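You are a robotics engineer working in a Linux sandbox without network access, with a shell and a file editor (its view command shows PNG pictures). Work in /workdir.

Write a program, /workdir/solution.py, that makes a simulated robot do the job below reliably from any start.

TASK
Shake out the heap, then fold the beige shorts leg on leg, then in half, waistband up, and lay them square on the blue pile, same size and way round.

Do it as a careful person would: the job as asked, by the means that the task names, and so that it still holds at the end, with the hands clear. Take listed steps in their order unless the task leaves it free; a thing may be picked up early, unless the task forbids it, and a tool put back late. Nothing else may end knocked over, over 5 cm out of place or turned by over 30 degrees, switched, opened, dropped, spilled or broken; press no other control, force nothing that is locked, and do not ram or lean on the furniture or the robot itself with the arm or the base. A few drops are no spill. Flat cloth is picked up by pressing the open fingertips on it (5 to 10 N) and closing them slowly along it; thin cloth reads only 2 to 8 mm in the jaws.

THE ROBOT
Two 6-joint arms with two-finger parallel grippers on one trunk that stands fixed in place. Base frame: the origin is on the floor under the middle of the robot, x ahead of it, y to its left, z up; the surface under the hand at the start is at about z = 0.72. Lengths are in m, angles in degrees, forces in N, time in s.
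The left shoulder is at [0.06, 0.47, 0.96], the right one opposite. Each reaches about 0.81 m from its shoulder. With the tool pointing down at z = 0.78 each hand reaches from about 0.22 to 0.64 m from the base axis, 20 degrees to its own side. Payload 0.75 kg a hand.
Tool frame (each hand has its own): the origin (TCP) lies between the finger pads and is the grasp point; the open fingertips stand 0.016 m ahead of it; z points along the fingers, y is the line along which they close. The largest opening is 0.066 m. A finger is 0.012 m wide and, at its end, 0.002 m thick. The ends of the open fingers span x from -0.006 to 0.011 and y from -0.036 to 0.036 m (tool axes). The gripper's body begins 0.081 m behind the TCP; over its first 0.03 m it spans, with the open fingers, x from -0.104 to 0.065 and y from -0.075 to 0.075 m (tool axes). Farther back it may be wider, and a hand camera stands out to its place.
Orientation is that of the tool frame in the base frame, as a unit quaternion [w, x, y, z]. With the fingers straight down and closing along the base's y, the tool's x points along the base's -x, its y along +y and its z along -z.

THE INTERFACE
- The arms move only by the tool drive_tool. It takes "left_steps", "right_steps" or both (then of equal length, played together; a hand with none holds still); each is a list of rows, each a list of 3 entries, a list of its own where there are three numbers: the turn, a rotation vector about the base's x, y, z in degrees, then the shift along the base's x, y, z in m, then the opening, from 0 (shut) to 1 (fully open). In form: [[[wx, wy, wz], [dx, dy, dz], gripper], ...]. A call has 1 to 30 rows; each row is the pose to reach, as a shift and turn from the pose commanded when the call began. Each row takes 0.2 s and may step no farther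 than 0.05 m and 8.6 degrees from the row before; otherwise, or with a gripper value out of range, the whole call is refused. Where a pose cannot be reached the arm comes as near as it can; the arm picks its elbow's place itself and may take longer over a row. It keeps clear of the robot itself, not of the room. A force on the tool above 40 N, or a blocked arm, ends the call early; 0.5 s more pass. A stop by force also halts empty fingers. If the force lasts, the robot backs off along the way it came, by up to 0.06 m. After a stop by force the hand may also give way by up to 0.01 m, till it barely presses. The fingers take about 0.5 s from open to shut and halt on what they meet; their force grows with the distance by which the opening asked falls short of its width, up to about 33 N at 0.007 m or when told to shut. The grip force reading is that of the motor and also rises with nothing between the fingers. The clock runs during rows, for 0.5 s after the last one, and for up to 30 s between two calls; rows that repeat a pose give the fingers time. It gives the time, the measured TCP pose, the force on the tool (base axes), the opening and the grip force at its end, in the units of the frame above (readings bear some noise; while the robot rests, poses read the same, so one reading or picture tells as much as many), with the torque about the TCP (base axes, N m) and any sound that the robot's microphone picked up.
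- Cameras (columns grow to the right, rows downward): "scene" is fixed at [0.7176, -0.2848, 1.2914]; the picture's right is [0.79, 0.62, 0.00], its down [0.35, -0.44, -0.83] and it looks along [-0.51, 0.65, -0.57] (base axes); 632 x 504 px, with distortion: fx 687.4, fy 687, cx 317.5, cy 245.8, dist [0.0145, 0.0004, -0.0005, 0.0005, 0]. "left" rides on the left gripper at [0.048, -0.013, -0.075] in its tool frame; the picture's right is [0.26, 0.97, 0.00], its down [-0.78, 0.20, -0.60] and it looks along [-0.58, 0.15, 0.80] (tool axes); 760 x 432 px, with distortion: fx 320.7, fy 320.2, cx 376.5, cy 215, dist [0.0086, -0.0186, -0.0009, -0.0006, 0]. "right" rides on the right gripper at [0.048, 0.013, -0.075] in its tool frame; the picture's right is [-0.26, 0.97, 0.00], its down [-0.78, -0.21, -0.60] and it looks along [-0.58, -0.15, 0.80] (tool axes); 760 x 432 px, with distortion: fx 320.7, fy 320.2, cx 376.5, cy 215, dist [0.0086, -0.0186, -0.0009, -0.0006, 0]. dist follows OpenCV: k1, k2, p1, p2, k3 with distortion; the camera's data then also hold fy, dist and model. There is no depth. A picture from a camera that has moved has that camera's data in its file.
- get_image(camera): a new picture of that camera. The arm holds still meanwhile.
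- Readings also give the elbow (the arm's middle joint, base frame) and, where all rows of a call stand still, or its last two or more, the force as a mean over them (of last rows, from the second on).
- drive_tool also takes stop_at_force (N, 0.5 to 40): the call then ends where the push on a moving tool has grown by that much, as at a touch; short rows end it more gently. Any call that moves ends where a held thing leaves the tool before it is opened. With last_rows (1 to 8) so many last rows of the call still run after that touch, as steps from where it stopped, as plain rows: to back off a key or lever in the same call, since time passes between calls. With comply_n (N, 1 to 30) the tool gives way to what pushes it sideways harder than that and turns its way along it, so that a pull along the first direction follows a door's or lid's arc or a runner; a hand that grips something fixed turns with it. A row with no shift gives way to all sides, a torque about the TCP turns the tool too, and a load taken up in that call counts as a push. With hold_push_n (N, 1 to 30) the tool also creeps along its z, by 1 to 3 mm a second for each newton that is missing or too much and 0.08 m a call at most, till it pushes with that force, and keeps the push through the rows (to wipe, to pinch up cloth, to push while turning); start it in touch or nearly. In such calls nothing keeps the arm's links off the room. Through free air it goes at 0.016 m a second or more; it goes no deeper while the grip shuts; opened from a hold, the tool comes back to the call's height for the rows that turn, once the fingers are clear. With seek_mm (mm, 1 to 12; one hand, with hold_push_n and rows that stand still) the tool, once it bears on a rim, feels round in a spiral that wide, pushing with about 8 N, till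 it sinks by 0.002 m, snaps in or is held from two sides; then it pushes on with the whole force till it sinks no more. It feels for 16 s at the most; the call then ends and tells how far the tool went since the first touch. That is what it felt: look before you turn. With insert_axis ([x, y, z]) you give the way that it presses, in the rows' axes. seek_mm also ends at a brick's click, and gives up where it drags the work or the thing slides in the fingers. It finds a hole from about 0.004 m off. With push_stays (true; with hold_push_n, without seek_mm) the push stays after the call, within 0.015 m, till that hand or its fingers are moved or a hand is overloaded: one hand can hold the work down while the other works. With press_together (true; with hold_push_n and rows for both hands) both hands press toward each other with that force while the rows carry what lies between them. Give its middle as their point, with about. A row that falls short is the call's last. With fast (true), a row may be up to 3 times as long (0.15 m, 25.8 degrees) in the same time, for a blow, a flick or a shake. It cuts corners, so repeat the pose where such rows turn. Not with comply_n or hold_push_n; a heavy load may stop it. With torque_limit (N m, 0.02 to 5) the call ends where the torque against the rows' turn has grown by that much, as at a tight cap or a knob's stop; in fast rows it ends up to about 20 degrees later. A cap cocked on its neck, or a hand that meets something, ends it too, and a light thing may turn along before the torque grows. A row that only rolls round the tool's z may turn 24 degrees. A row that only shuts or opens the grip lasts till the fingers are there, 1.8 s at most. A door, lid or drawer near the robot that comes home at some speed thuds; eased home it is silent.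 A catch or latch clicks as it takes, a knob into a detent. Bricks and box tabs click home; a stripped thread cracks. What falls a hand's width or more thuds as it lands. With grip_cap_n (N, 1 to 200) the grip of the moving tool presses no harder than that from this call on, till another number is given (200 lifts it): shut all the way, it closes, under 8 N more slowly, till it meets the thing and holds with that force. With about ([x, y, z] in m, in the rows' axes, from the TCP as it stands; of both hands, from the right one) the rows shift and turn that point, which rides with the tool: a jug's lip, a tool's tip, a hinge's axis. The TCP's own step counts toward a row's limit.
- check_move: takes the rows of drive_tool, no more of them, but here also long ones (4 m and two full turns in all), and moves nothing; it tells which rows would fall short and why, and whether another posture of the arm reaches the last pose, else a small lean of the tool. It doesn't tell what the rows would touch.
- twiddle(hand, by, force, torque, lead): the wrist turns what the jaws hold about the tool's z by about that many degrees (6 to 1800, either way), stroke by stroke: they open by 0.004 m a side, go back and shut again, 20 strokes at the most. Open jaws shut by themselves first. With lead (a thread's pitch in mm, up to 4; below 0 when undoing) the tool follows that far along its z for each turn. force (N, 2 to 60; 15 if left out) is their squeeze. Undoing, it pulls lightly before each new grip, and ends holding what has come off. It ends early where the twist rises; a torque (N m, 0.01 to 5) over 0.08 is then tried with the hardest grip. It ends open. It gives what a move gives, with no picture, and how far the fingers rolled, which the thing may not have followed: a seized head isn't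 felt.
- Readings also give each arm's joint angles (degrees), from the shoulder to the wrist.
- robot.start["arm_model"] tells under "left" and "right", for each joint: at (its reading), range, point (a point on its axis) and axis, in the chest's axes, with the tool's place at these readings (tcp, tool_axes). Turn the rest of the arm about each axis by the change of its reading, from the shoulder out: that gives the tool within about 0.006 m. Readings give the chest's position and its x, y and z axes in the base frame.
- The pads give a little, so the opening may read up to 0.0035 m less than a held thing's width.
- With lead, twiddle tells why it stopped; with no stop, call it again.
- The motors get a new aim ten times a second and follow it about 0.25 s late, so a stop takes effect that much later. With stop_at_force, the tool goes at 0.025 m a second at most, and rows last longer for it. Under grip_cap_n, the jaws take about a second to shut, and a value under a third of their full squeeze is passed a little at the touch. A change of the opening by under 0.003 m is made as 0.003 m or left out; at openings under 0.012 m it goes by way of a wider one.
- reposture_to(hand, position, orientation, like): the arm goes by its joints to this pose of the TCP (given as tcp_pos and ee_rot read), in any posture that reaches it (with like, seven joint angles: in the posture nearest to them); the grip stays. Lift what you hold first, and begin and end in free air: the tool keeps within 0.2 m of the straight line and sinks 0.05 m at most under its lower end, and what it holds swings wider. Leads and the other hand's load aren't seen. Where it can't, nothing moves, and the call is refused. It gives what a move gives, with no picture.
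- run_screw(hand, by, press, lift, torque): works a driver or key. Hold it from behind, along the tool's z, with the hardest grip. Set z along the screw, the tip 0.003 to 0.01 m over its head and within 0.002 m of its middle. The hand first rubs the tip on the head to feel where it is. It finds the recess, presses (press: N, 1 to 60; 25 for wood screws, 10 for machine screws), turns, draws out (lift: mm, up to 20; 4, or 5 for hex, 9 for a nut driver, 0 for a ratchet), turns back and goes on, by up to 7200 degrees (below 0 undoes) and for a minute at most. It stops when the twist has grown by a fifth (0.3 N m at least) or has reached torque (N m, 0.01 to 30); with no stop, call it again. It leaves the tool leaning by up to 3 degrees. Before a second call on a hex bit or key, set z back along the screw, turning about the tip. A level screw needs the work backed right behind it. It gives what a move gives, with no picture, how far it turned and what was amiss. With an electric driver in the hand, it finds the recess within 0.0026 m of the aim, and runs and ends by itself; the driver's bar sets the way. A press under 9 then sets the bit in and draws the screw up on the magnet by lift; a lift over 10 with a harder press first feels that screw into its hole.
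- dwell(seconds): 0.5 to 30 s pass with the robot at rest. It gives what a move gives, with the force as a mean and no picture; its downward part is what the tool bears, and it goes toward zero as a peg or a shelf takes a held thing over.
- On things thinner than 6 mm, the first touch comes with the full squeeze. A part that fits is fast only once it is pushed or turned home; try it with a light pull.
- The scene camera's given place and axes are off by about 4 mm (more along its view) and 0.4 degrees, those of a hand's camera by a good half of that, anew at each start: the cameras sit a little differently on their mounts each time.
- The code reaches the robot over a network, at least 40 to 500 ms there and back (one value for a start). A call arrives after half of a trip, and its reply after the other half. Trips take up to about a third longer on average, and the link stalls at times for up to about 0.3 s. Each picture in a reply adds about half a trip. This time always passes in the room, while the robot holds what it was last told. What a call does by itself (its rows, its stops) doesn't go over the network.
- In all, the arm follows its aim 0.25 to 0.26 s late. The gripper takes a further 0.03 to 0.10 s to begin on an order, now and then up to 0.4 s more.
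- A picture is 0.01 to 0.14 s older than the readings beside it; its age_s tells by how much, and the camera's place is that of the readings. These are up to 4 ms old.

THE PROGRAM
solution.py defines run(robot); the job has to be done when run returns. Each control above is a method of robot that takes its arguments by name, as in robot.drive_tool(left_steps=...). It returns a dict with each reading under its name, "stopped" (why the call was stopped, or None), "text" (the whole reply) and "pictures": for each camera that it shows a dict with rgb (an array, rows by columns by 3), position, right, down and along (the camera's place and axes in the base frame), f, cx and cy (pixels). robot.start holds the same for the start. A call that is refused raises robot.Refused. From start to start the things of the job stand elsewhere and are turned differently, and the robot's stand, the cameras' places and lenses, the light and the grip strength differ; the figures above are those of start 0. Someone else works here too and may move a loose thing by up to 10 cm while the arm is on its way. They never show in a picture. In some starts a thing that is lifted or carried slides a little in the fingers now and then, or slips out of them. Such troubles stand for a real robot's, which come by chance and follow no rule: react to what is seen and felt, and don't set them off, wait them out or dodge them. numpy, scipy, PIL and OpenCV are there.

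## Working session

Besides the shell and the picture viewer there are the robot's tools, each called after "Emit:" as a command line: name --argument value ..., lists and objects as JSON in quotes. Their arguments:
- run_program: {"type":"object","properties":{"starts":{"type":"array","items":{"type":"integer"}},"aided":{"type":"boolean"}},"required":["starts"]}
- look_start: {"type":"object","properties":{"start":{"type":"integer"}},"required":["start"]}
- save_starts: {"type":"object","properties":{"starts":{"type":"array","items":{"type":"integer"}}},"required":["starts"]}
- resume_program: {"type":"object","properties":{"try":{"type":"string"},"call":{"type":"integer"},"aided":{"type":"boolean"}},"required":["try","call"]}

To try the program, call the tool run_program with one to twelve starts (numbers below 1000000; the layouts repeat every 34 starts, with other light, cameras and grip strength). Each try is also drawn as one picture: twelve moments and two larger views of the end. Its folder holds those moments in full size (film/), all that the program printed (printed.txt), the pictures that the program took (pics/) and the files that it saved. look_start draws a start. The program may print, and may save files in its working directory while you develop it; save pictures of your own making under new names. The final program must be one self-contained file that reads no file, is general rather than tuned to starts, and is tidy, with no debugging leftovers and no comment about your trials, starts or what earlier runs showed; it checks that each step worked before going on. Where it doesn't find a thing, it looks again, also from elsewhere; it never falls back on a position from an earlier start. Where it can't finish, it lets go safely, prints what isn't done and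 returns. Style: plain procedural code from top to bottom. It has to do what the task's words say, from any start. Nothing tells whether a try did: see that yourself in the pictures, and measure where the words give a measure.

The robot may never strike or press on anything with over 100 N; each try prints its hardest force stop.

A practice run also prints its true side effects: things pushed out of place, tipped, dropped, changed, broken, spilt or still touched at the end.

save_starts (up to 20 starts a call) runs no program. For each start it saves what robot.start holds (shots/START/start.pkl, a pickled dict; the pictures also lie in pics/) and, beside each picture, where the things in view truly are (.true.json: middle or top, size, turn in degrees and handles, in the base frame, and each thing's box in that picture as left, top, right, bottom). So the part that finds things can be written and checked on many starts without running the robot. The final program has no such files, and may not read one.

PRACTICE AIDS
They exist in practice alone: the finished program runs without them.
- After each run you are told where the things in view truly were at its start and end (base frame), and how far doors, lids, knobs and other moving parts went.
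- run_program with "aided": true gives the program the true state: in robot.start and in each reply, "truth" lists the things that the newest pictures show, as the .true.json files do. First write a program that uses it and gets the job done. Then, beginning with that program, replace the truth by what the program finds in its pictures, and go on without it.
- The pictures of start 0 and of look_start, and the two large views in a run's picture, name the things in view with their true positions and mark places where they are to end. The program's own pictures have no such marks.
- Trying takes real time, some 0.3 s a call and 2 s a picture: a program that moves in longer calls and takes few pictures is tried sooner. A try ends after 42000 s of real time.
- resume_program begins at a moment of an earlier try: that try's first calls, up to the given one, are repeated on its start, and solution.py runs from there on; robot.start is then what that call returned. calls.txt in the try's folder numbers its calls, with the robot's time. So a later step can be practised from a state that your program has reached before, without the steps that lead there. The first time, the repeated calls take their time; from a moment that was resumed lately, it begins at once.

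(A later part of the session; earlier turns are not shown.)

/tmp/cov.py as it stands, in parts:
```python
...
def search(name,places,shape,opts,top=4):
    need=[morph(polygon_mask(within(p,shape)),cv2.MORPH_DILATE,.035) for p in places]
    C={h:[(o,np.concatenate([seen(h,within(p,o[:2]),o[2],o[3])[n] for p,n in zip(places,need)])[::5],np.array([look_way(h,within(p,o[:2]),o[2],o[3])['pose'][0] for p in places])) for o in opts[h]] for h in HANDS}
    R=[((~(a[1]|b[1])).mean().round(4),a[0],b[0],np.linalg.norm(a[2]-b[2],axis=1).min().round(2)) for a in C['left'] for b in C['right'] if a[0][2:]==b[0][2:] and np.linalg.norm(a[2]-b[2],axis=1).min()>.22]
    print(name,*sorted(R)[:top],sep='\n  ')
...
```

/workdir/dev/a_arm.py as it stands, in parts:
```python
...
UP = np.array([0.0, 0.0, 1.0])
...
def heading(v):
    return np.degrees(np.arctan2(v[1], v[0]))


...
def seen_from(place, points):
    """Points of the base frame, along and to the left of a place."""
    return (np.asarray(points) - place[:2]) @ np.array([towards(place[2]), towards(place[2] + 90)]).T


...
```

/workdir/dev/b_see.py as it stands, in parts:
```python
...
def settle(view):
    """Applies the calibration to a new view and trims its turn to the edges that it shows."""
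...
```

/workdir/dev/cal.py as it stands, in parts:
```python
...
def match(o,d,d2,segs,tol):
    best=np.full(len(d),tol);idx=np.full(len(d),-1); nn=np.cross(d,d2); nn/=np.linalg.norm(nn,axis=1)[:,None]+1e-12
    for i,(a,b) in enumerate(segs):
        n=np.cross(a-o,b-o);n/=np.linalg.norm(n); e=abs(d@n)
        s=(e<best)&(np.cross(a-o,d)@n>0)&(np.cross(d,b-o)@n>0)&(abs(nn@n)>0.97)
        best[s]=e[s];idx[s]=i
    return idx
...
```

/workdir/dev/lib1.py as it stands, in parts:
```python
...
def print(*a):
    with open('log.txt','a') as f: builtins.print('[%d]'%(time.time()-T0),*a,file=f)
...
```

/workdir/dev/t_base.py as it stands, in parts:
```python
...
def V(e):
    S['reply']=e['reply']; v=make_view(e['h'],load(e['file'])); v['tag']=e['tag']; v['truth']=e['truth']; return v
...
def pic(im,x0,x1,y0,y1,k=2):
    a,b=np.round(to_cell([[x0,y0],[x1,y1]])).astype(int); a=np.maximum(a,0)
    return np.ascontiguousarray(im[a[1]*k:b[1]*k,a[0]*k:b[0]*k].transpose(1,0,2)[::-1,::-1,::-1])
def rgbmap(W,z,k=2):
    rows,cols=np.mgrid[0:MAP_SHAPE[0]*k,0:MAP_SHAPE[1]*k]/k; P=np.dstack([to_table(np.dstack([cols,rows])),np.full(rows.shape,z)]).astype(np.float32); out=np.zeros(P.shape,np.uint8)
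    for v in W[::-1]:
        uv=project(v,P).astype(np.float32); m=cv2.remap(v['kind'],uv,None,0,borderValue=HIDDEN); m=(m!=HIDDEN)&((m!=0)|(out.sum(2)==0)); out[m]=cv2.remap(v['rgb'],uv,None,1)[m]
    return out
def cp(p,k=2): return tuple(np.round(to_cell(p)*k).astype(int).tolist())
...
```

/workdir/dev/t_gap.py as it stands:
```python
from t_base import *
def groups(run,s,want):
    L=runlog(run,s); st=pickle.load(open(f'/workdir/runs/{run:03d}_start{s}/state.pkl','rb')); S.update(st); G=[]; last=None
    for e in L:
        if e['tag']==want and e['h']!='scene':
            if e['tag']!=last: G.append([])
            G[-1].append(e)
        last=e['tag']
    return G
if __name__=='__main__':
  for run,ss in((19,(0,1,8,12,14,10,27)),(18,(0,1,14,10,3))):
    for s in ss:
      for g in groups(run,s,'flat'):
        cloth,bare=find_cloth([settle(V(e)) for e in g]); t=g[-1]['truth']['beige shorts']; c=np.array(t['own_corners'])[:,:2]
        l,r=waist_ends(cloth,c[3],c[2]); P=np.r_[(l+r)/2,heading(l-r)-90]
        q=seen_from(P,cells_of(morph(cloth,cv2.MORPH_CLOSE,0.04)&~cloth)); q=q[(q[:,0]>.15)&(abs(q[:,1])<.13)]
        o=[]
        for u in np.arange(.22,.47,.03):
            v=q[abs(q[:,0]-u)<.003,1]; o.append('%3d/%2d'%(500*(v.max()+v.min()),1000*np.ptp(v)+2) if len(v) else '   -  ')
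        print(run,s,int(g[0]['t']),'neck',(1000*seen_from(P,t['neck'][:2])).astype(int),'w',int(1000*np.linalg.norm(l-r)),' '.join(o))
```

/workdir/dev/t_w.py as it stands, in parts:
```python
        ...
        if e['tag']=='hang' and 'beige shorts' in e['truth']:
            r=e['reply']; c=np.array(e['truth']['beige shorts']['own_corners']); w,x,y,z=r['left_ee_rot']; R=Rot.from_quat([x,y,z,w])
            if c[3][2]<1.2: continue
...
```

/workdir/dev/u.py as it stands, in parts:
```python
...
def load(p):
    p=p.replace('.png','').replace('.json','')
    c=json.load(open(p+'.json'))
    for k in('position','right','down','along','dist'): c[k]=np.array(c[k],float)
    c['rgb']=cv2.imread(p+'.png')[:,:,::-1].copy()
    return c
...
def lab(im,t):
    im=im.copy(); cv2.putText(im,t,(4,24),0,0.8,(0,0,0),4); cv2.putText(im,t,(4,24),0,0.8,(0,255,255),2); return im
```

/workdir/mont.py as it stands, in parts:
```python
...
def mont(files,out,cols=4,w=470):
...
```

View /workdir/tmp/a.png

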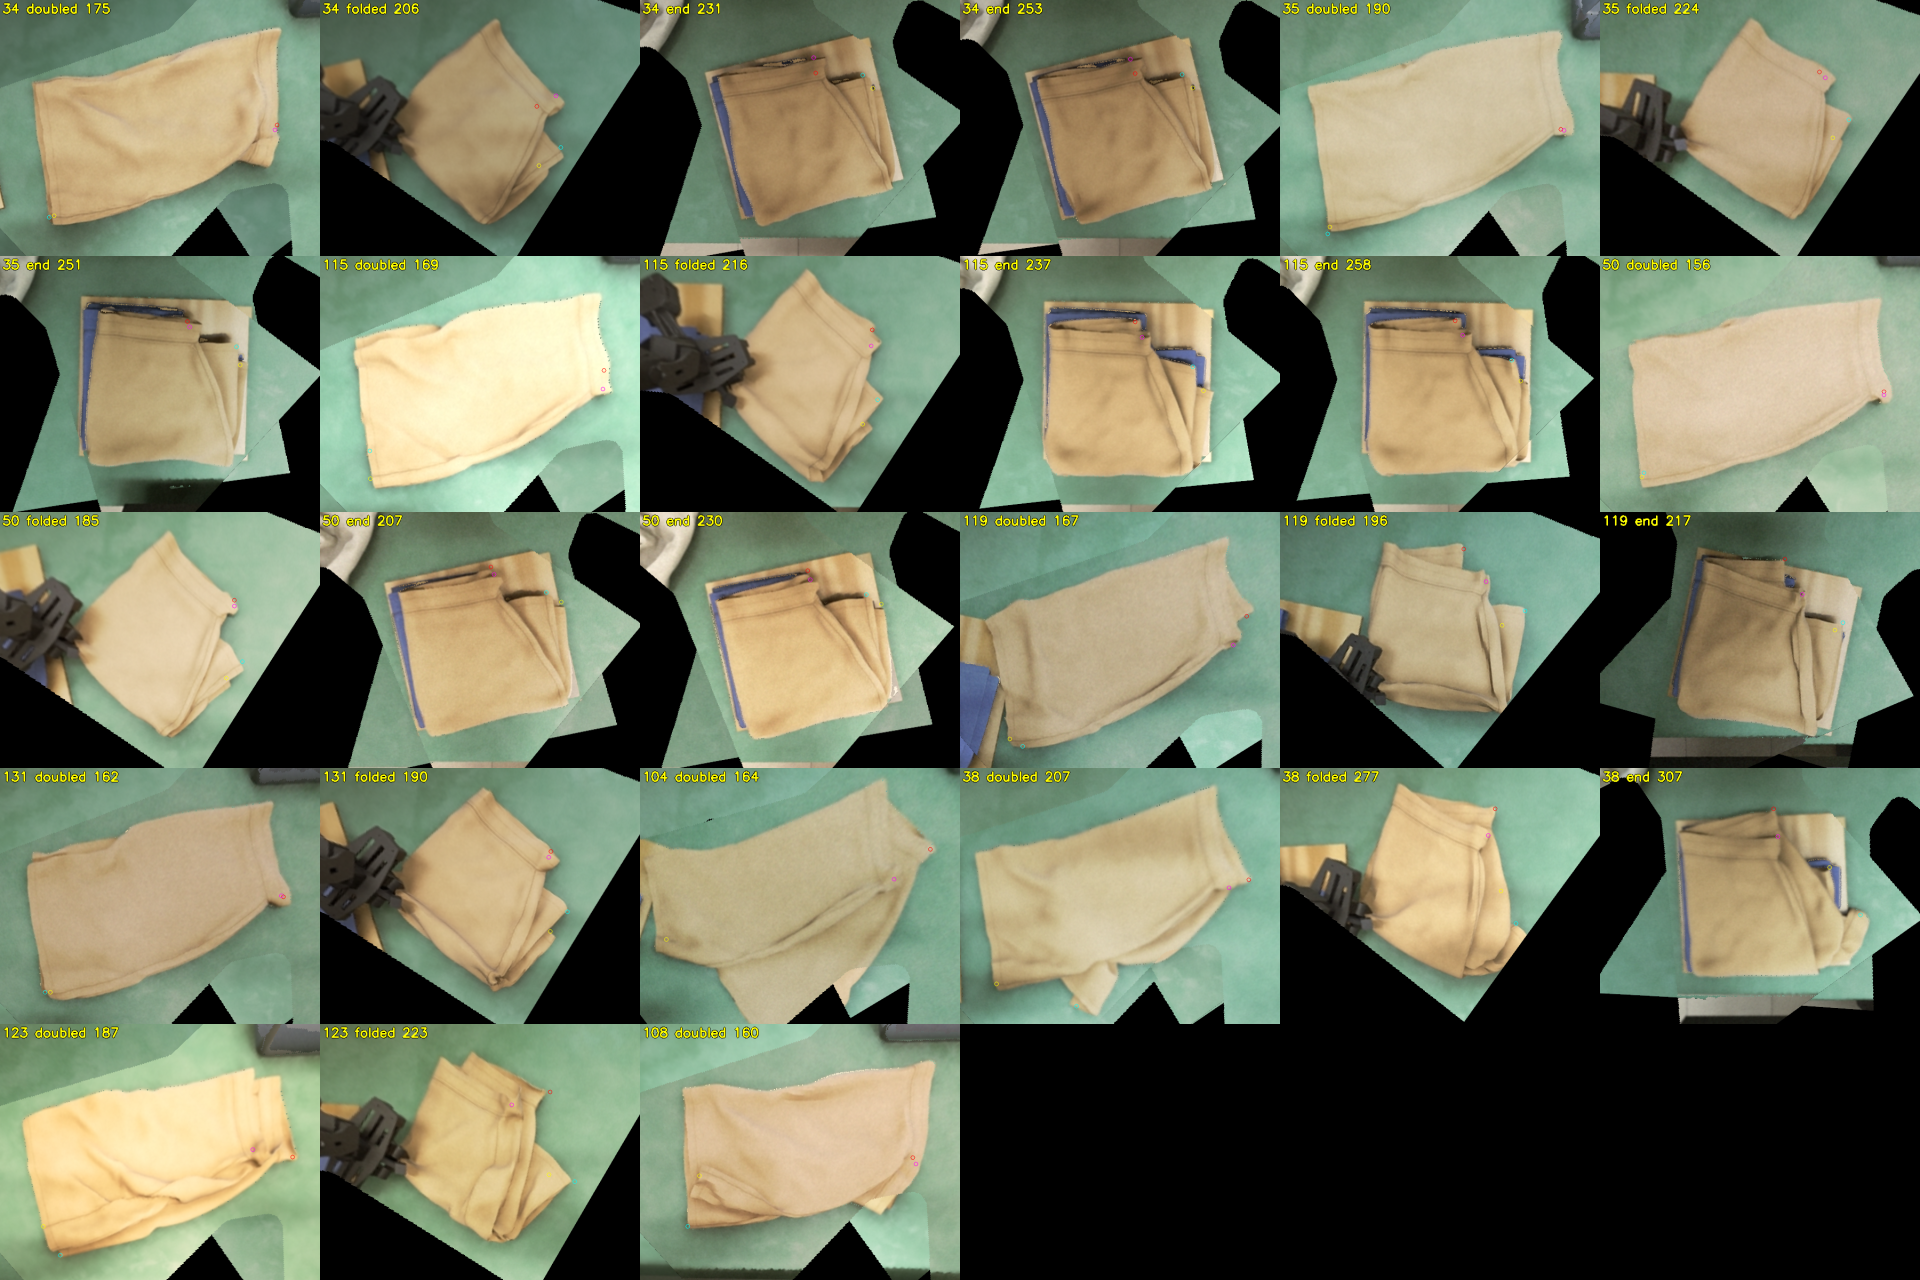

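```bash
cd /workdir; cat > dev/t_legs.py <<'E'
import re,sys,glob,numpy as np
for d in sorted(glob.glob('/workdir/runs/0[12]*_start*')):
    if int(d.split('/')[-1][:3])<int(sys.argv[1]): continue
    try: L=open(d+'/log.txt').read().splitlines()
    except: continue
    st=None
    for l in L:
        m=re.match(r'\[\d+\|([\d.]+)\] +(\w+) ?(.*)',l)
        if not m: continue
        t,k,r=float(m[1]),m[2],m[3]; n=re.findall(r'-?\d+\.?\d*',r)
        if k=='flat': fl='%s/%s'%(n[4],n[5])
        if k=='inseams': st={'gap':n[-1]}
        if st is not None and k in('shut','lift','hung','laid'):
            st[k[:2]+r[0]]='%.1f'%float(re.search(r' w ([-\d.]+)',r)[1])
        if st is not None and k=='doubled':
            c=np.array(eval(r.split('true')[1]))
            print(d.split('/')[-1].replace('_start',':'),fl.replace('0.','.'),' '.join(a+b for a,b in st.items()),'| hem',((c[0]-c[1])*1000).round().astype(int),'waist',((c[2]-c[3])*1000).round().astype(int)); st=None
E
python3 dev/t_legs.py 19
```

```text
020:0 .379/.982 gap0.006 shl3.4 lil4.0 hul4.0 hur2.9 lal4.0 lar2.9 | hem [23 12] waist [ 24 -23]
020:1 .376/.976 gap0.0 shl3.5 lil4.1 hul4.1 hur3.5 lal4.1 lar3.5 | hem [ 37 -11] waist [-29 -65]
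020:10 .372/.969 gap0.0 shl4.6 lil4.1 hul4.1 hur3.8 lal4.1 lar3.8 | hem [ 28 -27] waist [-26 -41]
020:12 .384/.953 gap0.0 shl4.1 lil4.1 hul4.1 hur3.0 lal4.1 lar3.0 | hem [-7 -1] waist [16 -6]
020:14 .38/.978 gap0.0 shl3.8 lil4.1 hul4.1 hur4.3 lal4.1 lar4.1 | hem [ 18 -14] waist [-28 -35]
020:17 .377/.988 gap0.0 shl7.0 lil6.3 hul2.5 hur2.7 lal2.5 lar2.7 | hem [  -8 -139] waist [-57 -13]
020:21 .371/.978 gap0.0 shl3.5 lil3.7 hul3.7 hur4.6 lal3.7 lar4.5 | hem [-23  44] waist [  5 -52]
020:27 .378/.977 gap0.0 shl4.2 lil4.0 hul4.0 hur4.2 lal4.0 lar4.2 | hem [-2  7] waist [-13 -21]
020:3 .371/.964 gap0.006 shl3.8 lil3.5 hul3.5 hur2.9 lal3.8 lar2.9 | hem [-21  84] waist [-5 -6]
020:5 .378/.993 gap0.0 shl4.4 lil4.6 hul4.4 hur4.2 lal4.6 lar4.2 | hem [-12 -24] waist [24 26]
020:6 .376/.94 gap0.0 shl8.1 lil3.9 hul3.9 hur4.6 lal3.9 lar4.6 | hem [30 12] waist [-42 -50]
020:8 .372/.964 gap0.018 shl3.0 lil3.4 hul3.4 hur4.2 lal3.4 lar4.2 | hem [ 14 -13] waist [ -1 -52]
021:0 .377/.916 gap0.034 shl3.6 lil3.4 hul3.4 hur5.0 lal3.6 lar5.0 | hem [  3 -81] waist [-35 -36]
021:1 .381/.976 gap0.014 shl3.5 lil3.8 hul4.1 hur2.3 lal4.1 lar2.3 | hem [ -33 -117] waist [ 17 -30]
021:10 .377/.98 gap0.02 shl4.1 lil3.5 hul3.5 hur2.9 lal3.5 lar2.9 | hem [-3  8] waist [ -9 -14]
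021:12 .384/.982 gap0.01 shl4.6 lil4.1 hul4.1 hur4.6 lal4.1 lar4.6 | hem [22 -3] waist [-23 -58]
021:14 .365/.968 gap0.026 shl8.1 lil3.8 hul3.8 hur4.1 lal3.8 lar4.1 | hem [31 -6] waist [-31 -56]
021:21 .38/.971 gap0.004 shl3.5 lil3.8 hul3.8 hur6.6 lal4.0 lar2.9 | hem [ -34 -134] waist [ 14 -48]
021:27 .378/.967 gap0.022 shl3.6 lil4.0 hul4.0 hur6.3 lal4.0 lar6.3 | hem [ 10 -24] waist [-18 -10]
021:6 .374/.929 gap0.004 shl4.0 lil3.8 hul3.8 hur5.5 lal3.9 lar5.3 | hem [ 70 -99] waist [-16 -25]
021:8 .368/.894 gap0.028 shl3.0 lil3.4 hul3.4 hur4.6 lal3.4 lar4.6 | hem [-3 -1] waist [-4 -6]
022:0 .367/.965 gap0.028 shl3.6 lil3.8 hul3.8 hur6.5 lal3.8 lar6.5 | hem [27 26] waist [-21 -27]
022:1 .387/.976 gap0.006 shl3.8 lil4.1 hul4.1 hur5.2 lal4.1 lar5.2 | hem [ 30 -17] waist [-19 -46]
022:10 .372/.975 gap0.02 shl4.3 lil4.3 hul4.3 hur2.9 lal4.3 lar2.9 | hem [ 9 -7] waist [  0 -10]
022:12 .385/.986 gap0.008 shl4.3 lil4.6 hul4.6 hur5.4 lal4.6 lar5.4 | hem [-5 58] waist [29 42]
022:14 .377/.98 gap0.022 shl3.2 lil3.8 hul3.8 hur2.9 lal3.8 lar2.9 | hem [31  7] waist [-13 -28]
022:21 .406/.966 gap0.008 shl4.2 lil3.8 hul3.8 hur5.1 lal3.8 lar5.0 | hem [52 13] waist [  12 -169]
022:27 .378/.964 gap0.032 shl3.6 lil4.0 hul4.0 hur2.9 lal4.0 lar2.9 | hem [32 -3] waist [ -7 -32]
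022:3 .376/.959 gap0.006 shl4.8 lil4.2 hul4.2 hur5.1 lal4.2 lar5.1 | hem [-4  0] waist [ -5 -10]
022:6 .369/.955 gap0.006 shl3.5 lil3.9 hul3.8 hur4.0 lal3.8 lar4.0 | hem [55 -4] waist [-29 -78]
022:8 .38/.952 gap0.024 shl3.4 lil3.8 hul3.8 hur6.5 lal3.8 lar6.5 | hem [ -6 -29] waist [-10   5]
023:36 .374/.962 gap0.028 shl7.6 lil6.7 hul6.1 hur3.0 lal6.1 lar3.0 | hem [28 50] waist [-6  1]
023:39 .37/.959 gap0.018 shl3.6 lil3.8 hul3.7 hur6.0 lal3.7 lar6.0 | hem [119 -55] waist [-15  18]
023:40 .376/.955 gap0.006 shl3.8 lil4.5 hul4.5 hur5.3 lal4.5 lar5.3 | hem [15 -8] waist [-13  -9]
023:43 .374/.959 gap0.004 shl3.9 lil4.4 hul4.7 hur5.5 lal4.7 lar5.5 | hem [ 12 -23] waist [-31  -3]
023:45 .376/.903 gap0.014 shl4.0 lil3.6 hul3.6 hur5.2 lal3.6 lar5.2 | hem [39 19] waist [ -6 -22]
023:47 .368/.9 gap0.02 shl4.3 lil3.5 hul3.5 hur5.1 lal3.5 lar5.1 | hem [30  6] waist [-35 -44]
023:51 .377/.957 gap0.006 shl4.3 lil4.5 hul4.0 hur5.3 lal4.0 lar5.3 | hem [-6  8] waist [  4 -48]
023:54 .352/.854 gap0.01 shl4.4 lil4.8 hul4.7 hur6.5 lal4.7 lar6.2 | hem [  34 -225] waist [-25 -51]
023:63 .418/.882 gap0.01 shl4.2 lil4.0 hul4.0 hur3.6 lal4.0 lar3.6 | hem [69  7] waist [  11 -201]
023:67 .378/.976 gap0.006 shl3.7 lil4.1 hul4.1 hur5.3 lal4.1 lar5.4 | hem [ 27 -33] waist [-35 -29]
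025:104 .349/.925 gap0.014 shl4.0 lil4.5 hul4.3 hur5.3 lal4.5 lar5.3 | hem [ 120 -282] waist [-84 -27]
025:108 .386/.961 gap0.004 shl7.0 lil4.0 hul4.0 hur3.1 lal4.0 lar3.1 | hem [-42 -88] waist [  3 -13]
025:115 .376/.971 gap0.002 shl3.9 lil4.7 hul4.3 hur5.1 lal4.3 lar5.1 | hem [11 51] waist [ -9 -34]
025:119 .35/.875 gap0.006 shl8.0 lil7.7 hul7.1 hur5.3 lal7.5 lar5.4 | hem [ 18 -21] waist [-40 -44]
025:123 .35/.948 gap0.01 shl5.4 lil5.7 hul6.0 hur3.0 lal6.0 lar3.0 | hem [ 22 -59] waist [-71  27]
025:131 .381/.914 gap0.014 shl4.4 lil4.8 hul4.8 hur5.3 lal5.1 lar5.3 | hem [-10   3] waist [-3  3]
025:34 .379/.976 gap0.006 shl3.7 lil4.1 hul4.1 hur3.0 lal4.1 lar3.0 | hem [-10   0] waist [-6 -7]
025:35 .365/.907 gap0.006 shl8.1 lil4.8 hul4.5 hur5.1 lal4.5 lar5.1 | hem [ -7 -12] waist [ 5 -3]
025:38 .376/.962 gap0.006 shl8.2 lil8.0 hul8.0 hur6.5 lal8.0 lar6.5 | hem [129 -88] waist [-40  -2]
025:50 .374/.972 gap0.008 shl4.4 lil4.4 hul4.4 hur5.2 lal4.4 lar5.2 | hem [6 7] waist [-1 -6]
```

```bash
cd /workdir/dev; cat t_base.py u.py t_hem.py; cat mock.py | head -80
```

```text
import sys,time;sys.path.insert(0,'/workdir/dev')
from u import *
import os
for f in ('a_arm','b_see','c_find'):
    if os.path.exists(f'/workdir/dev/{f}.py'): exec(compile(open(f'/workdir/dev/{f}.py').read(),f'/workdir/dev/{f}.py','exec'))
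def note(*a): pass
np.set_printoptions(precision=2,suppress=True,linewidth=220,legacy='1.25')
def V(e):
    S['reply']=e['reply']; v=make_view(e['h'],load(e['file'])); v['tag']=e['tag']; v['truth']=e['truth']; return v
def setup(run,s,fresh=False):
    L=runlog(run,s); f=f'/workdir/tmp/fit_{run}_{s}.pkl'
    if os.path.exists(f) and not fresh: S['fit']=pickle.load(open(f,'rb')); return L
    W=[V(e) for e in L if e['tag'] in('start','survey')]; t=time.time()
    S['fit']={'table':guess_table(W),'scene':np.zeros(6),'left':np.zeros(12),'right':np.zeros(12)}; t0=S['fit']['table'].copy()
    calibrate(W,(0.15,0.08,0.04)); S['fit']['board']=b0=guess_board(W,fit_box(find_pile(W))); calibrate(W,(0.04,0.02))
    b=[e for e in L if e['tag']=='survey'][-1]['truth'].get('pile board'); B=S['fit']['board']
    if b: print(s,'%.1fs'%(time.time()-t),'table',S['fit']['table'].round(3),'init',((t0-S['fit']['table'])[:4]*1000).round(),'board0',((b0[:2]-b['centre'][:2])*1000).round(),'err',((B[:2]-b['centre'][:2])*1000).round(),(B[2:4]*1000).round(),round((B[4]-b['yaw']+45)%90-45,1))
    pickle.dump(S['fit'],open(f,'wb')); return L
def pic(im,x0,x1,y0,y1,k=2):
    a,b=np.round(to_cell([[x0,y0],[x1,y1]])).astype(int); a=np.maximum(a,0)
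    return np.ascontiguousarray(im[a[1]*k:b[1]*k,a[0]*k:b[0]*k].transpose(1,0,2)[::-1,::-1,::-1])
def rgbmap(W,z,k=2):
    rows,cols=np.mgrid[0:MAP_SHAPE[0]*k,0:MAP_SHAPE[1]*k]/k; P=np.dstack([to_table(np.dstack([cols,rows])),np.full(rows.shape,z)]).astype(np.float32); out=np.zeros(P.shape,np.uint8)
    for v in W[::-1]:
        uv=project(v,P).astype(np.float32); m=cv2.remap(v['kind'],uv,None,0,borderValue=HIDDEN); m=(m!=HIDDEN)&((m!=0)|(out.sum(2)==0)); out[m]=cv2.remap(v['rgb'],uv,None,1)[m]
    return out
def cp(p,k=2): return tuple(np.round(to_cell(p)*k).astype(int).tolist())
def poly(im,P,col,k=2,closed=True): cv2.polylines(im,[np.int32(np.round(to_cell(P)*k))],closed,col,1)
import json,cv2,numpy as np,glob,sys
sys.path.insert(0,'/workdir')
from mont import mont
def load(p):
    p=p.replace('.png','').replace('.json','')
    c=json.load(open(p+'.json'))
    for k in('position','right','down','along','dist'): c[k]=np.array(c[k],float)
    c['rgb']=cv2.imread(p+'.png')[:,:,::-1].copy()
    return c
def proj(c,P):
    P=np.asarray(P,float);d=P-c['position']
    z=np.maximum(d@c['along'],1e-4);x=d@c['right']/z;y=d@c['down']/z
    k1,k2,p1,p2,k3=c['dist'];r=np.minimum(x*x+y*y,2.5);g=1+k1*r+k2*r*r+k3*r**3
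    return np.stack([c['cx']+c['f']*(x*g+2*p1*x*y+p2*(r+2*x*x)),c['cy']+c['fy']*(y*g+p1*(r+2*y*y)+2*p2*x*y)],-1)
def unproj(c,uv,z):
    K=np.array([[c['f'],0,c['cx']],[0,c['fy'],c['cy']],[0,0,1]])
    n=cv2.undistortPoints(np.array(uv,float).reshape(-1,1,2),K,c['dist']).reshape(-1,2)
    d=n[:,:1]*c['right']+n[:,1:]*c['down']+c['along']
    return c['position']+d*((z-c['position'][2])/d[:,2])[:,None]
def ortho(c,z=0.72,x0=0.1,x1=1.0,y0=-0.6,y1=1.1,s=0.002,grid=True):
    X,Y=np.meshgrid(np.arange(x1,x0,-s),np.arange(y1,y0,-s),indexing='ij')
    uv=proj(c,np.stack([X,Y,X*0+z],-1)).astype(np.float32)
    im=cv2.remap(c['rgb'][:,:,::-1],uv[...,0],uv[...,1],cv2.INTER_LINEAR)
    if grid:
        for x in np.arange(np.ceil(x0*10),x1*10):
            for y in np.arange(np.ceil(y0*10),y1*10):
                cv2.drawMarker(im,(int(round((y1-y/10)/s)),int(round((x1-x/10)/s))),(0,0,255),0,5)
            cv2.putText(im,'%.1f'%(x/10),(0,int((x1-x/10)/s)),0,0.4,(0,255,255))
        for y in np.arange(np.ceil(y0*10),y1*10): cv2.putText(im,'%.1f'%(y/10),(int((y1-y/10)/s)-8,im.shape[0]-4),0,0.4,(0,255,255))
    return im
import pickle
def runlog(run,s):
    d=f'/workdir/runs/{run:03d}_start{s}'; L=pickle.load(open(d+'/log.pkl','rb'))
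    fs={h:sorted(glob.glob(d+f'/pics/*_{h}.png')) for h in('left','right','scene')}
    for e in L: e['file']=fs[e['h']].pop(0)
    return L
def lab(im,t):
    im=im.copy(); cv2.putText(im,t,(4,24),0,0.8,(0,0,0),4); cv2.putText(im,t,(4,24),0,0.8,(0,255,255),2); return im
from t_base import *
from t_gap import groups
import re
ims=[]
for rs in sys.argv[1].split(','):
    run,s=map(int,rs.split(':')); txt=re.findall(r'\] inseams (.*)',open(f'/workdir/runs/{run:03d}_start{s}/log.txt').read()); G=[g for k in range(4) for g in groups(run,s,'gap%d'%k)]
    for g,l in list(zip(G,txt))[::max(1,len(G)-1)]:
        n=np.array(list(map(float,re.findall(r'-?\d+\.?\d*',l)))); im=rgbmap([settle(V(e)) for e in g],.726)
        for p in n[3:7].reshape(2,2): cv2.circle(im,cp(p),2,(255,0,0),-1)
        cv2.circle(im,cp(n[:2]),2,(0,0,255),-1); im=np.pad(im,((0,200),(0,200),(0,0))); ims.append(lab(cv2.resize(pic(im,n[0]-.25,n[0]+.05,n[1]-.15,n[1]+.15),(300,300)),rs+g[0]['tag']))
mont(ims,'/workdir/tmp/a.png',int(sys.argv[2]),300)
import sys,pickle,json,numpy as np,os,time
from scipy.spatial.transform import Rotation as Rot
sys.path.insert(0,'/workdir/dev')
import lib0
from u import runlog,load
from t_arm import gap
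class R:
    class Refused(Exception): pass
    def __init__(s,n):
        s.start=pickle.load(open(f'/workdir/shots/{n}/start.pkl','rb')); s.r=dict(s.start); s.n=n; s.L=[e for e in runlog(9,n) if e['tag']=='survey']
        s.c={h:(np.array(s.r[h+'_tcp_pos']),Rot.from_quat(np.roll(s.r[h+'_ee_rot'],-1))) for h in('left','right')}; s.t=time.time()
    def drive_tool(s,fast=False,**k):
        r=dict(s.r); n=0; T={}
        if time.time()-s.t>1.2: print('   compute',round(time.time()-s.t,1),g['D']['tag'])
        assert not (fast and 'hold_push_n' in k)
        for h in('left','right'):
            rows=k.get(h+'_steps')
            if rows is None: continue
            assert 1<=len(rows)<=30 and n in(0,len(rows)); n=len(rows)
            p0,R0=s.c[h];pp,RR=p0,R0;bad=0
            for w,d,gr in rows:
                p=p0+d;Q=Rot.from_rotvec(np.radians(w))*R0
                assert np.linalg.norm(p-pp)<=(0.15 if fast else 0.05) and np.degrees((Q*RR.inv()).magnitude())<=(25.8 if fast else 8.6)
                if not lib0.ok(h,p,Q) and not bad: print(s.n,'t',round(r['time_s'],1),g['D']['tag'],'unreach',h,p.round(3),lib0.ik(h,p,Q));bad=1
                pp,RR=p,Q; T.setdefault(h,[]).append((p,Q))
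                if 'clutter' in g['S'] and not bad and not g['clears_clutter'](*g['with_errors'](h,p,Q,1)): print(s.n,'t',round(r['time_s'],1),g['D']['tag'],'clutter',h,p.round(3));bad=1
            if 'hold_push_n' in k: p=p-[0,0,0.003]
            s.c[h]=(p-[0,0,0.005*('hold_push_n' in k)],Q)
            r[h+'_tcp_pos']=p.tolist();r[h+'_ee_rot']=lib0.r2q(Q);r[h+'_width']=max(gr*0.066,0.005)
        gs=[gap(*[T[h][i] if h in T else s.c[h] for h in('left','right')]) for i in range(n)]; gg=min(gs)
        if gg[0]<.115: i=gs.index(gg); print(s.n,'t',round(r['time_s'],1),g['D']['tag'],'gap',gg,'row',i,'/',n,'end',gs[-1][0],[(T[h][i] if h in T else s.c[h])[0].round(2) for h in('left','right')])
        if s.L: r.update({k:v for k,v in s.L[0]['reply'].items() if 'joint' in k})
        r['time_s']+=0.2*n+0.7;s.r=r;s.t=time.time();return dict(r)
    def get_image(s,camera):
        if s.L: s.last=s.L.pop(0)
        s.r['time_s']+=0.3
        return {'pictures':{camera:load(s.last['file'])},'truth':[]}
def fake(g):
    real=g['find_cloth']; rp=g['find_pile']; S=g['S']; A=np.array
    def find_cloth(views):
        t=g['D']['tag']
        if t=='survey': g['KEEP']=real(views[-2:]); return real(views)
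        if t=='heap':
            w=A(r.last['truth']['beige shorts']['own_corners'][3][:2]); sg=1 if w[0]>S['middle'][0] else -1; w=w+sg*0.016*g['towards'](18)
            P=[w,w+sg*.15*g['towards'](153),w+sg*.21*g['towards'](198),w+sg*.15*g['towards'](243)]; S['hints']=[w]
        if t[:3]=='fan': h=S['hints'][0]; P=[h+[0,-.1],h+[-.285,-.02],h+[-.24,.2],h+[-.1,.15]]
        D=g['DOUBLED']; F=np.r_[D[1:],(D*[1,-1])[:0:-1]]
        if t=='flat': a,b=S['hints']; g['FP']=np.r_[(a+b)/2,g['heading'](a-b)-90]; P=g['within'](g['FP'],F+[.278,0])
        if t[:3]=='gap': F[[1,-1],1]=0; P=g['within'](g['FP'],F+[.125-.035*int(t[3]),0])
        if t=='doubled': P=g['within'](g['doubled_place'](),D)
        if t=='folded': P=g['within'](g['folded_place'](),[[0,0],[.275,0],[.275,-.18],[.21,-.2],[.21,-.31],[0,-.27]])
        m=g['polygon_mask'](A(P)); return m,~m
    g['find_cloth']=find_cloth; g['cloth_shift']=lambda *a:np.zeros(2); g['find_pile']=lambda v:rp(v) if g['D']['tag']=='survey' else g['box_mask'](S['pile'])
    rb=g['basket_evidence']; g['basket_evidence']=lambda v:rb(v) if g['D']['tag']=='survey' else np.float32(g['box_mask'](S['basket']))*2-1
    tv=g['top_view']; g['top_view']=lambda v,z,l='kind':np.where(g['box_mask'](S['pile']),3,1) if g['D']['tag']=='pile' else tv(v,z,l)
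    g['settle']=lambda v:v; g['find_shape']=lambda v,gs,p,k:gs+A([.012,-.012,-3])*(g['D']['tag']=='end'); g['MOCK']=1; g['inseams']=lambda v,p,d:(p,p)
os.makedirs('/workdir/tmp/m'+sys.argv[1],exist_ok=True); os.chdir('/workdir/tmp/m'+sys.argv[1])
for n in map(int,sys.argv[1:]):
    if os.path.exists('log.txt'): os.remove('log.txt')
    g={};exec(compile(open('/workdir/solution.py').read(),'/workdir/solution.py','exec'),g); r=R(n); fake(g); g['run'](r); print(n,'time',round(r.r['time_s']),g['D']['tag']); os.system('grep -E "[0-9]] (place|NO LOOK|no tool)" log.txt | uniq -f1 | cut -c1-150')
```

```bash
cd /workdir/dev; cat > t_corner.py <<'E'
from t_base import *
from t_gap import groups
ims=[]
for rs in sys.argv[1].split(','):
    run,s=map(int,rs.split(':'))
    for g in groups(run,s,'flat'):
        t=g[-1]['truth']['beige shorts']; C=np.array(t['own_corners'])[2:,:2]; c=C[C[:,1].argmax()]
        im=rgbmap([settle(V(e)) for e in g],.728,4); cv2.circle(im,cp(c,4),3,(255,0,255),1)
        ims.append(lab(cv2.resize(pic(im,c[0]-.05,c[0]+.15,c[1]-.11,c[1]+.09,4),(400,400)),rs))
mont(ims,'/workdir/tmp/a.png',int(sys.argv[2]),300)
E
python3 t_corner.py 25:104,25:119,25:123,25:38,25:50,25:108,23:54,25:35,25:115 6; cat t_y.py; python3 t_y.py | tail -50
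```

```text
from t_base import *
import re
R=[]
def yl(e):
    w,x,y,z=e['reply'][e['h']+'_ee_rot']; t=Rot.from_quat([x,y,z,w]); return '%4d/%2d'%(heading(t.apply([-1,0,0])),np.degrees(np.arccos(-.9999*t.apply(UP)[2])))
for d in sorted(glob.glob('/workdir/runs/02[235]_*/log.txt')):
    t=open(d).read(); L=re.findall(r'\|([\d.]+)\] fling \[([^\]]*)\]',t); F=re.findall(r'\] flat \[.*?\] \[.*?\] (\S+) (\S+)',t); h=re.search(r'TRUTH heap \[\[([^,]*),.*?\], \[.*?\], \[.*?\], \[([^,]*),',t)
    if not(L and F): continue
    E=[e for e in pickle.load(open(d[:-3]+'pkl','rb')) if e['tag']=='hover' and e['t']<float(L[0][0])]; w=[re.findall(r'lift %s .* w (\S+)'%k,t[:t.index('] fling')])[-1] for k in HANDS]
    R.append(('far ' if float(h[2])>float(h[1]) else 'near',yl([e for e in E if e['h']=='left'][-1]),yl(E[-1]),*w,L[0][1].split(',')[1],d[15:].split('/')[0].replace('_start',':'),' '.join('%d/%d'%(float(a)*1000,float(b)*100) for a,b in F)))
for r in sorted(R,key=lambda r:(r[0],int(r[1][:4]))): print(*r)
far   -36/22   22/13 2.9 3.8  0.002 22:3 352/95 376/95
far   -34/24   27/18 2.9 2.3  0.046 22:5 362/95 377/96
far   -31/24   42/28 3.1 4.4  0.003 23:43 354/91 374/95
far   -25/25   41/29 4.8 1.9  0.048 23:39 347/95 370/95
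far    -6/20   35/16 3.0 2.2  0.058 22:12 348/95 385/98
far     2/16   23/28 3.0 2.9  0.03 25:38 354/95 376/96
far     6/10   32/17 4.9 3.4  0.07 22:8 360/88 380/95
far     8/ 1   22/26 4.7 3.8  0.13 23:54 358/83 341/85 352/85
far     9/ 2   30/27 4.8 3.2  0.13 23:45 353/93 376/90
far    10/ 1   22/19 4.9 4.0  0.117 22:0 360/93 367/96
far    10/ 1   22/26 5.1 3.3  0.128 23:41 364/88 353/88
far    10/ 3   35/27 5.0 2.2  0.13 23:63 397/88 418/88
far    10/ 3   28/30 4.8 2.7  0.07 25:123 357/89 350/94
far    10/ 1   36/31 3.0 3.0  0.03 25:34 368/96 379/97
far    11/ 2   38/27 3.1 1.9  0.13 23:67 375/96 378/97
far    11/ 3   18/28 5.1 3.3  0.07 25:131 370/88 381/91
far    12/ 2   36/21 4.6 3.7  0.13 22:21 390/96 406/96
near -177/ 2   26/31 2.9 2.0  0.07 25:108 377/97 386/96
near -174/ 4   61/38 3.5 2.3  0.03 25:115 370/96 376/97
near -172/ 2   56/21 2.7 2.1  0.13 22:6 362/90 369/95
near -172/ 2   51/29 2.9 3.0  0.13 23:40 357/96 376/95
near -172/ 3   24/26 2.7 2.0  0.13 23:47 371/90 368/90
near -172/ 3   41/29 2.7 2.1  0.03 25:35 367/95 365/90
near -171/ 3   28/17 2.9 3.5  0.13 22:1 366/98 387/97
near -170/ 1   37/14 2.9 2.6  0.074 22:10 354/97 372/97
near -168/ 3   33/15 2.7 2.7  0.07 22:27 355/96 378/96
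near -166/ 3   45/14 2.6 2.0  0.112 22:14 370/97 377/98
near -162/ 2   30/28 2.8 2.8  0.03 25:50 376/97 374/97
near  137/19   17/29 3.0 2.7  0.035 23:51 341/93 377/95
near  138/19   24/17 3.0 2.0  0.035 22:17 340/92 347/94 357/96
near  139/21   25/28 3.0 2.2  0.057 23:36 329/93 374/96
near  139/19   29/29 2.7 2.0  0.03 25:119 342/92 350/87
near  140/21   52/28 3.5 1.8  0.03 25:104 334/90 349/92
near  151/20   33/28 3.1 2.1  -0.014 23:56 345/85 418/80
```

View /workdir/tmp/a.png

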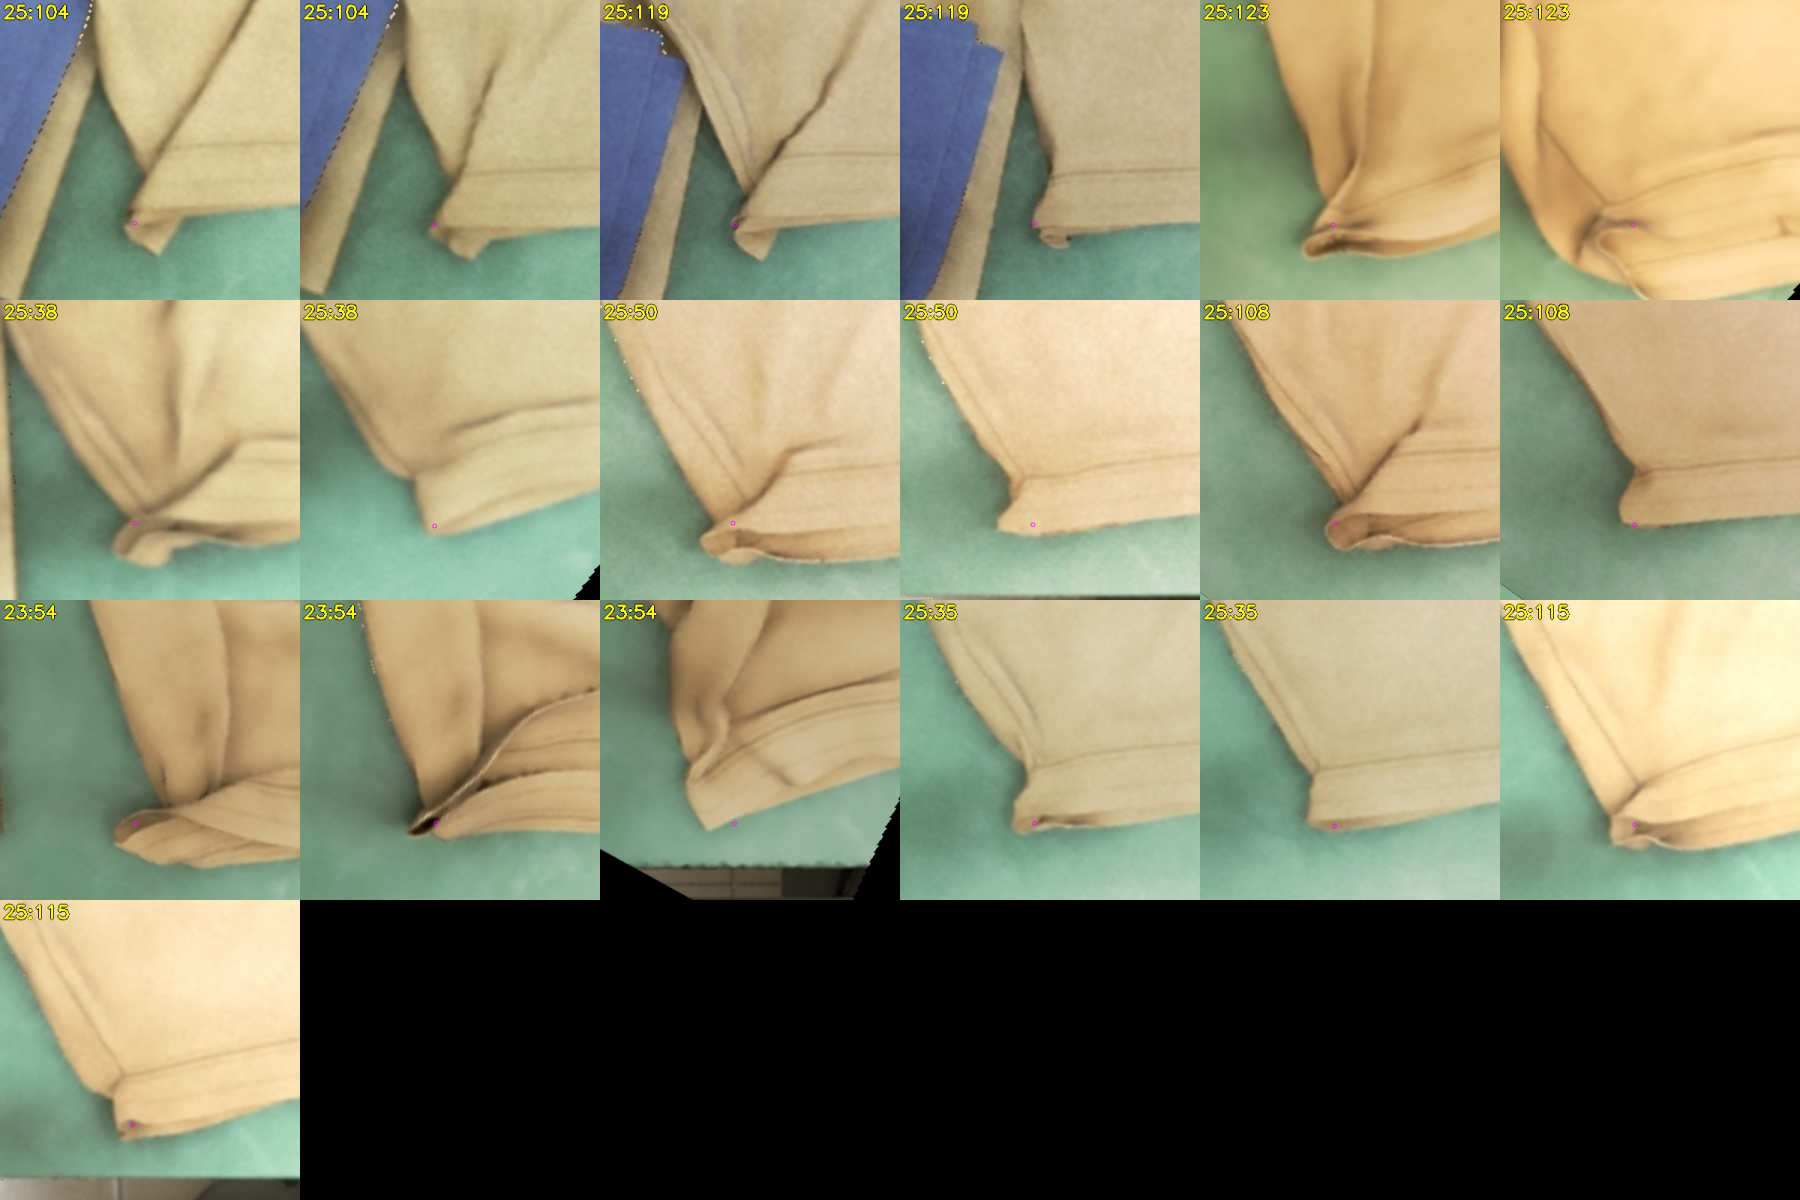

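```bash
cd /workdir/dev; cat > t_y2.py <<'E'
from t_base import *
import re
R=[]
for d in sorted(glob.glob('/workdir/runs/02[0-5]_*/log.txt')):
    t=open(d).read(); F=re.findall(r'\] flat \[.*?\] \[.*?\] (\S+) (\S+)',t)
    if '] lift left' not in t: continue
    a=t[:t.index('] lift left')]; 
    if 'TRUTH heap' not in a: continue
    a=a[a.rindex('TRUTH heap'):]; C=np.array(eval(re.search(r'\[\[.*?\]\]',a)[0])); c=np.array(eval(re.search(r'corner . (\[.*?\])',a)[1])); p=np.array(eval(re.search(r'shut left (\[.*?\])',a)[1])); tt=float(re.search(r'\|([\d.]+)\] shut left',a)[1])
    e=[e for e in pickle.load(open(d[:-3]+'pkl','rb')) if e['tag']=='hover' and e['t']<tt][-1]; w,x,y,z=e['reply']['left_ee_rot']; T=Rot.from_quat([x,y,z,w]); tip=p+0.016*T.apply(UP)
    far=C[3,0]>C[0,0]; inw=190 if far else 8; W=float(re.search(r'lift left .* w (\S+)',t)[1]); k=np.linalg.norm(C[:,:2]-c,axis=1).argmin()
    R.append(('far ' if far else 'near',round(W,1),k,'%4d/%2d'%(heading(T.apply([-1,0,0])),np.degrees(np.arccos(-.9999*T.apply(UP)[2]))),(seen_from(np.r_[C[k,:2],inw],tip[:2])*1000).round().astype(int),(seen_from(np.r_[C[k,:2],inw],c)*1000).round().astype(int),d[15:].split('/')[0].replace('_start',':'),' '.join('%d/%d'%(float(a)*1000,float(b)*100) for a,b in F[:2])))
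for r in sorted(R,key=lambda r:r[:2]): print(*r)
E
python3 t_y2.py
```

```text
far  0.0 3  -18/28 [-25 -21] [-21  -3] 21:3 356/94
far  0.0 3  -16/28 [-19 -14] [-15  -3] 23:39 347/95 370/95
far  0.0 3  -25/27 [-24  -7] [-22  -3] 25:37 
far  2.9 3  -37/22 [2 6] [-21  -4] 20:3 353/92 347/94
far  2.9 3  -37/24 [6 6] [-15   0] 21:5 243/31
far  2.9 3  -36/22 [-3  8] [-21  -4] 22:3 352/95 376/95
far  2.9 3  -34/24 [3 5] [-16  -2] 22:5 362/95 377/96
far  3.0 3   14/ 3 [ 10 -10] [-17 -11] 21:21 383/97 380/97
far  3.0 3   -6/20 [ 4 -1] [-15  -5] 22:12 348/95 385/98
far  3.0 3   10/ 1 [17 -6] [-11  -4] 25:34 368/96 379/97
far  3.0 3    2/16 [4 1] [-16  -6] 25:38 354/95 376/96
far  3.1 3  -31/24 [6 1] [-12  -3] 23:43 354/91 374/95
far  3.1 3   11/ 2 [10 -7] [-17  -6] 23:67 375/96 378/97
far  3.2 3   -5/20 [ 5 -2] [-14  -6] 20:12 346/93 384/95
far  3.2 3   13/ 2 [11 -9] [-18 -10] 20:21 365/97 371/97
far  3.2 3   -8/20 [ 8 -3] [-14  -5] 21:12 344/94 384/98
far  3.8 3    8/10 [ 6 -1] [-13  -1] 20:8 363/96 372/96
far  4.6 3   12/ 2 [11 -9] [-17 -10] 22:21 390/96 406/96
far  4.7 3    8/ 1 [ 6 -9] [-20  -6] 23:54 358/83 341/85
far  4.8 3    9/ 2 [ 3 -4] [-24  -4] 23:45 353/93 376/90
far  4.8 3   10/ 3 [16 -6] [-12  -2] 25:123 357/89 350/94
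far  4.9 3   11/ 1 [17 -4] [-11  -5] 21:0 356/96 377/91
far  4.9 3   10/ 1 [16 -5] [-12  -4] 22:0 360/93 367/96
far  4.9 3    6/10 [10 -1] [-12   0] 22:8 360/88 380/95
far  5.0 3   11/ 1 [14 -3] [-11  -5] 20:0 364/96 379/98
far  5.0 3   10/ 3 [14 -8] [-14 -10] 23:63 397/88 418/88
far  5.1 3   10/ 1 [ 6 -5] [-20  -5] 23:41 364/88 353/88
far  5.1 3   11/ 3 [14 -9] [-13 -10] 25:131 370/88 381/91
far  5.9 3  162/26 [14 -2] [-17  -1] 20:5 372/99 378/99
far  6.2 3  -36/24 [5 5] [-15   0] 25:107 
far  6.8 3    6/10 [13 -4] [-12   0] 21:8 360/87 368/89
near 2.0 3   12/ 2 [10 -1] [-11  -2] 20:14 378/97 380/97
near 2.5 3 -170/ 3 [ 0 -5] [-16  -4] 21:27 369/97 378/96
near 2.6 3    7/ 2 [13 -7] [-12 -10] 20:1 370/98 376/97
near 2.6 3   13/ 3 [ 7 -1] [-14  -4] 20:10 360/96 372/96
near 2.6 3 -167/ 3 [ 9 -2] [-10  -2] 21:14 347/96 365/96
near 2.6 3 -166/ 3 [10 -2] [-10  -3] 22:14 370/97 377/98
near 2.7 3  -40/20 [13 -7] [-14  -5] 20:17 365/96 377/98
near 2.7 3 -171/ 3 [ 2 -5] [-16  -3] 20:27 363/96 378/97
near 2.7 3  139/19 [ 7 -1] [-14  -4] 21:17 
near 2.7 3 -168/ 3 [ 2 -5] [-15  -5] 22:27 355/96 378/96
near 2.7 3 -172/ 2 [ 7 -7] [-8 -9] 22:6 362/90 369/95
near 2.7 3 -172/ 3 [  5 -10] [-15 -10] 23:47 371/90 368/90
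near 2.7 3  139/19 [ 5 -1] [-17  -6] 25:119 342/92 350/87
near 2.7 3 -172/ 3 [ 7 -8] [-10 -10] 25:35 367/95 365/90
near 2.8 3 -162/ 2 [ 1 -3] [-21  -3] 25:50 376/97 374/97
near 2.9 3    6/ 2 [10 -4] [-10  -9] 20:6 373/94 376/94
near 2.9 3 -172/ 3 [11 -9] [-11 -11] 21:1 379/94 381/97
near 2.9 3 -169/ 1 [ 3 -4] [-13  -3] 21:10 353/97 377/98
near 2.9 3 -176/ 2 [ 6 -6] [-11  -8] 21:6 364/95 374/92
near 2.9 3 -171/ 3 [11 -9] [-11 -12] 22:1 366/98 387/97
near 2.9 3 -170/ 1 [ 2 -1] [-13  -3] 22:10 354/97 372/97
near 2.9 3 -172/ 2 [ 7 -5] [-11 -10] 23:40 357/96 376/95
near 2.9 3 -177/ 2 [ 5 -7] [-16  -9] 25:108 377/97 386/96
near 3.0 3  138/19 [ 8 -3] [-13  -4] 22:17 340/92 347/94
near 3.0 3  139/21 [6 0] [-19  -4] 23:36 329/93 374/96
near 3.0 3  137/19 [10 -2] [-15  -4] 23:51 341/93 377/95
near 3.1 3  151/20 [15 -3] [-8 -7] 23:56 345/85 418/80
near 3.5 3  140/21 [ 4 -3] [-19  -4] 25:104 334/90 349/92
near 3.5 3 -174/ 4 [ 5 -6] [-13  -9] 25:115 370/96 376/97
```

```bash
cd /workdir/dev; cat > t_heapc.py <<'E'
from t_base import *
from t_gap import groups
ims=[]
for rs in sys.argv[1].split(','):
    run,s=map(int,rs.split(':'))
    for g in groups(run,s,'heap')[:1]:
        t=g[-1]['truth']['beige shorts']; c=np.array(t['own_corners'])[3,:2]
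        im=rgbmap([settle(V(e)) for e in g],.728,4); cv2.circle(im,cp(c,4),3,(255,0,255),1); cv2.circle(im,cp(np.array(t['neck']),4),5,(255,0,0),1); cv2.circle(im,cp(np.array(t['own_corners'][2]),4),5,(0,0,255),1)
        ims.append(lab(cv2.resize(pic(im,c[0]-.12,c[0]+.12,c[1]-.12,c[1]+.12,4),(400,400)),rs))
mont(ims,'/workdir/tmp/a.png',int(sys.argv[2]),340)
E
python3 t_heapc.py 25:104,25:50,25:123,25:38 4
```

```text
(no output)
```

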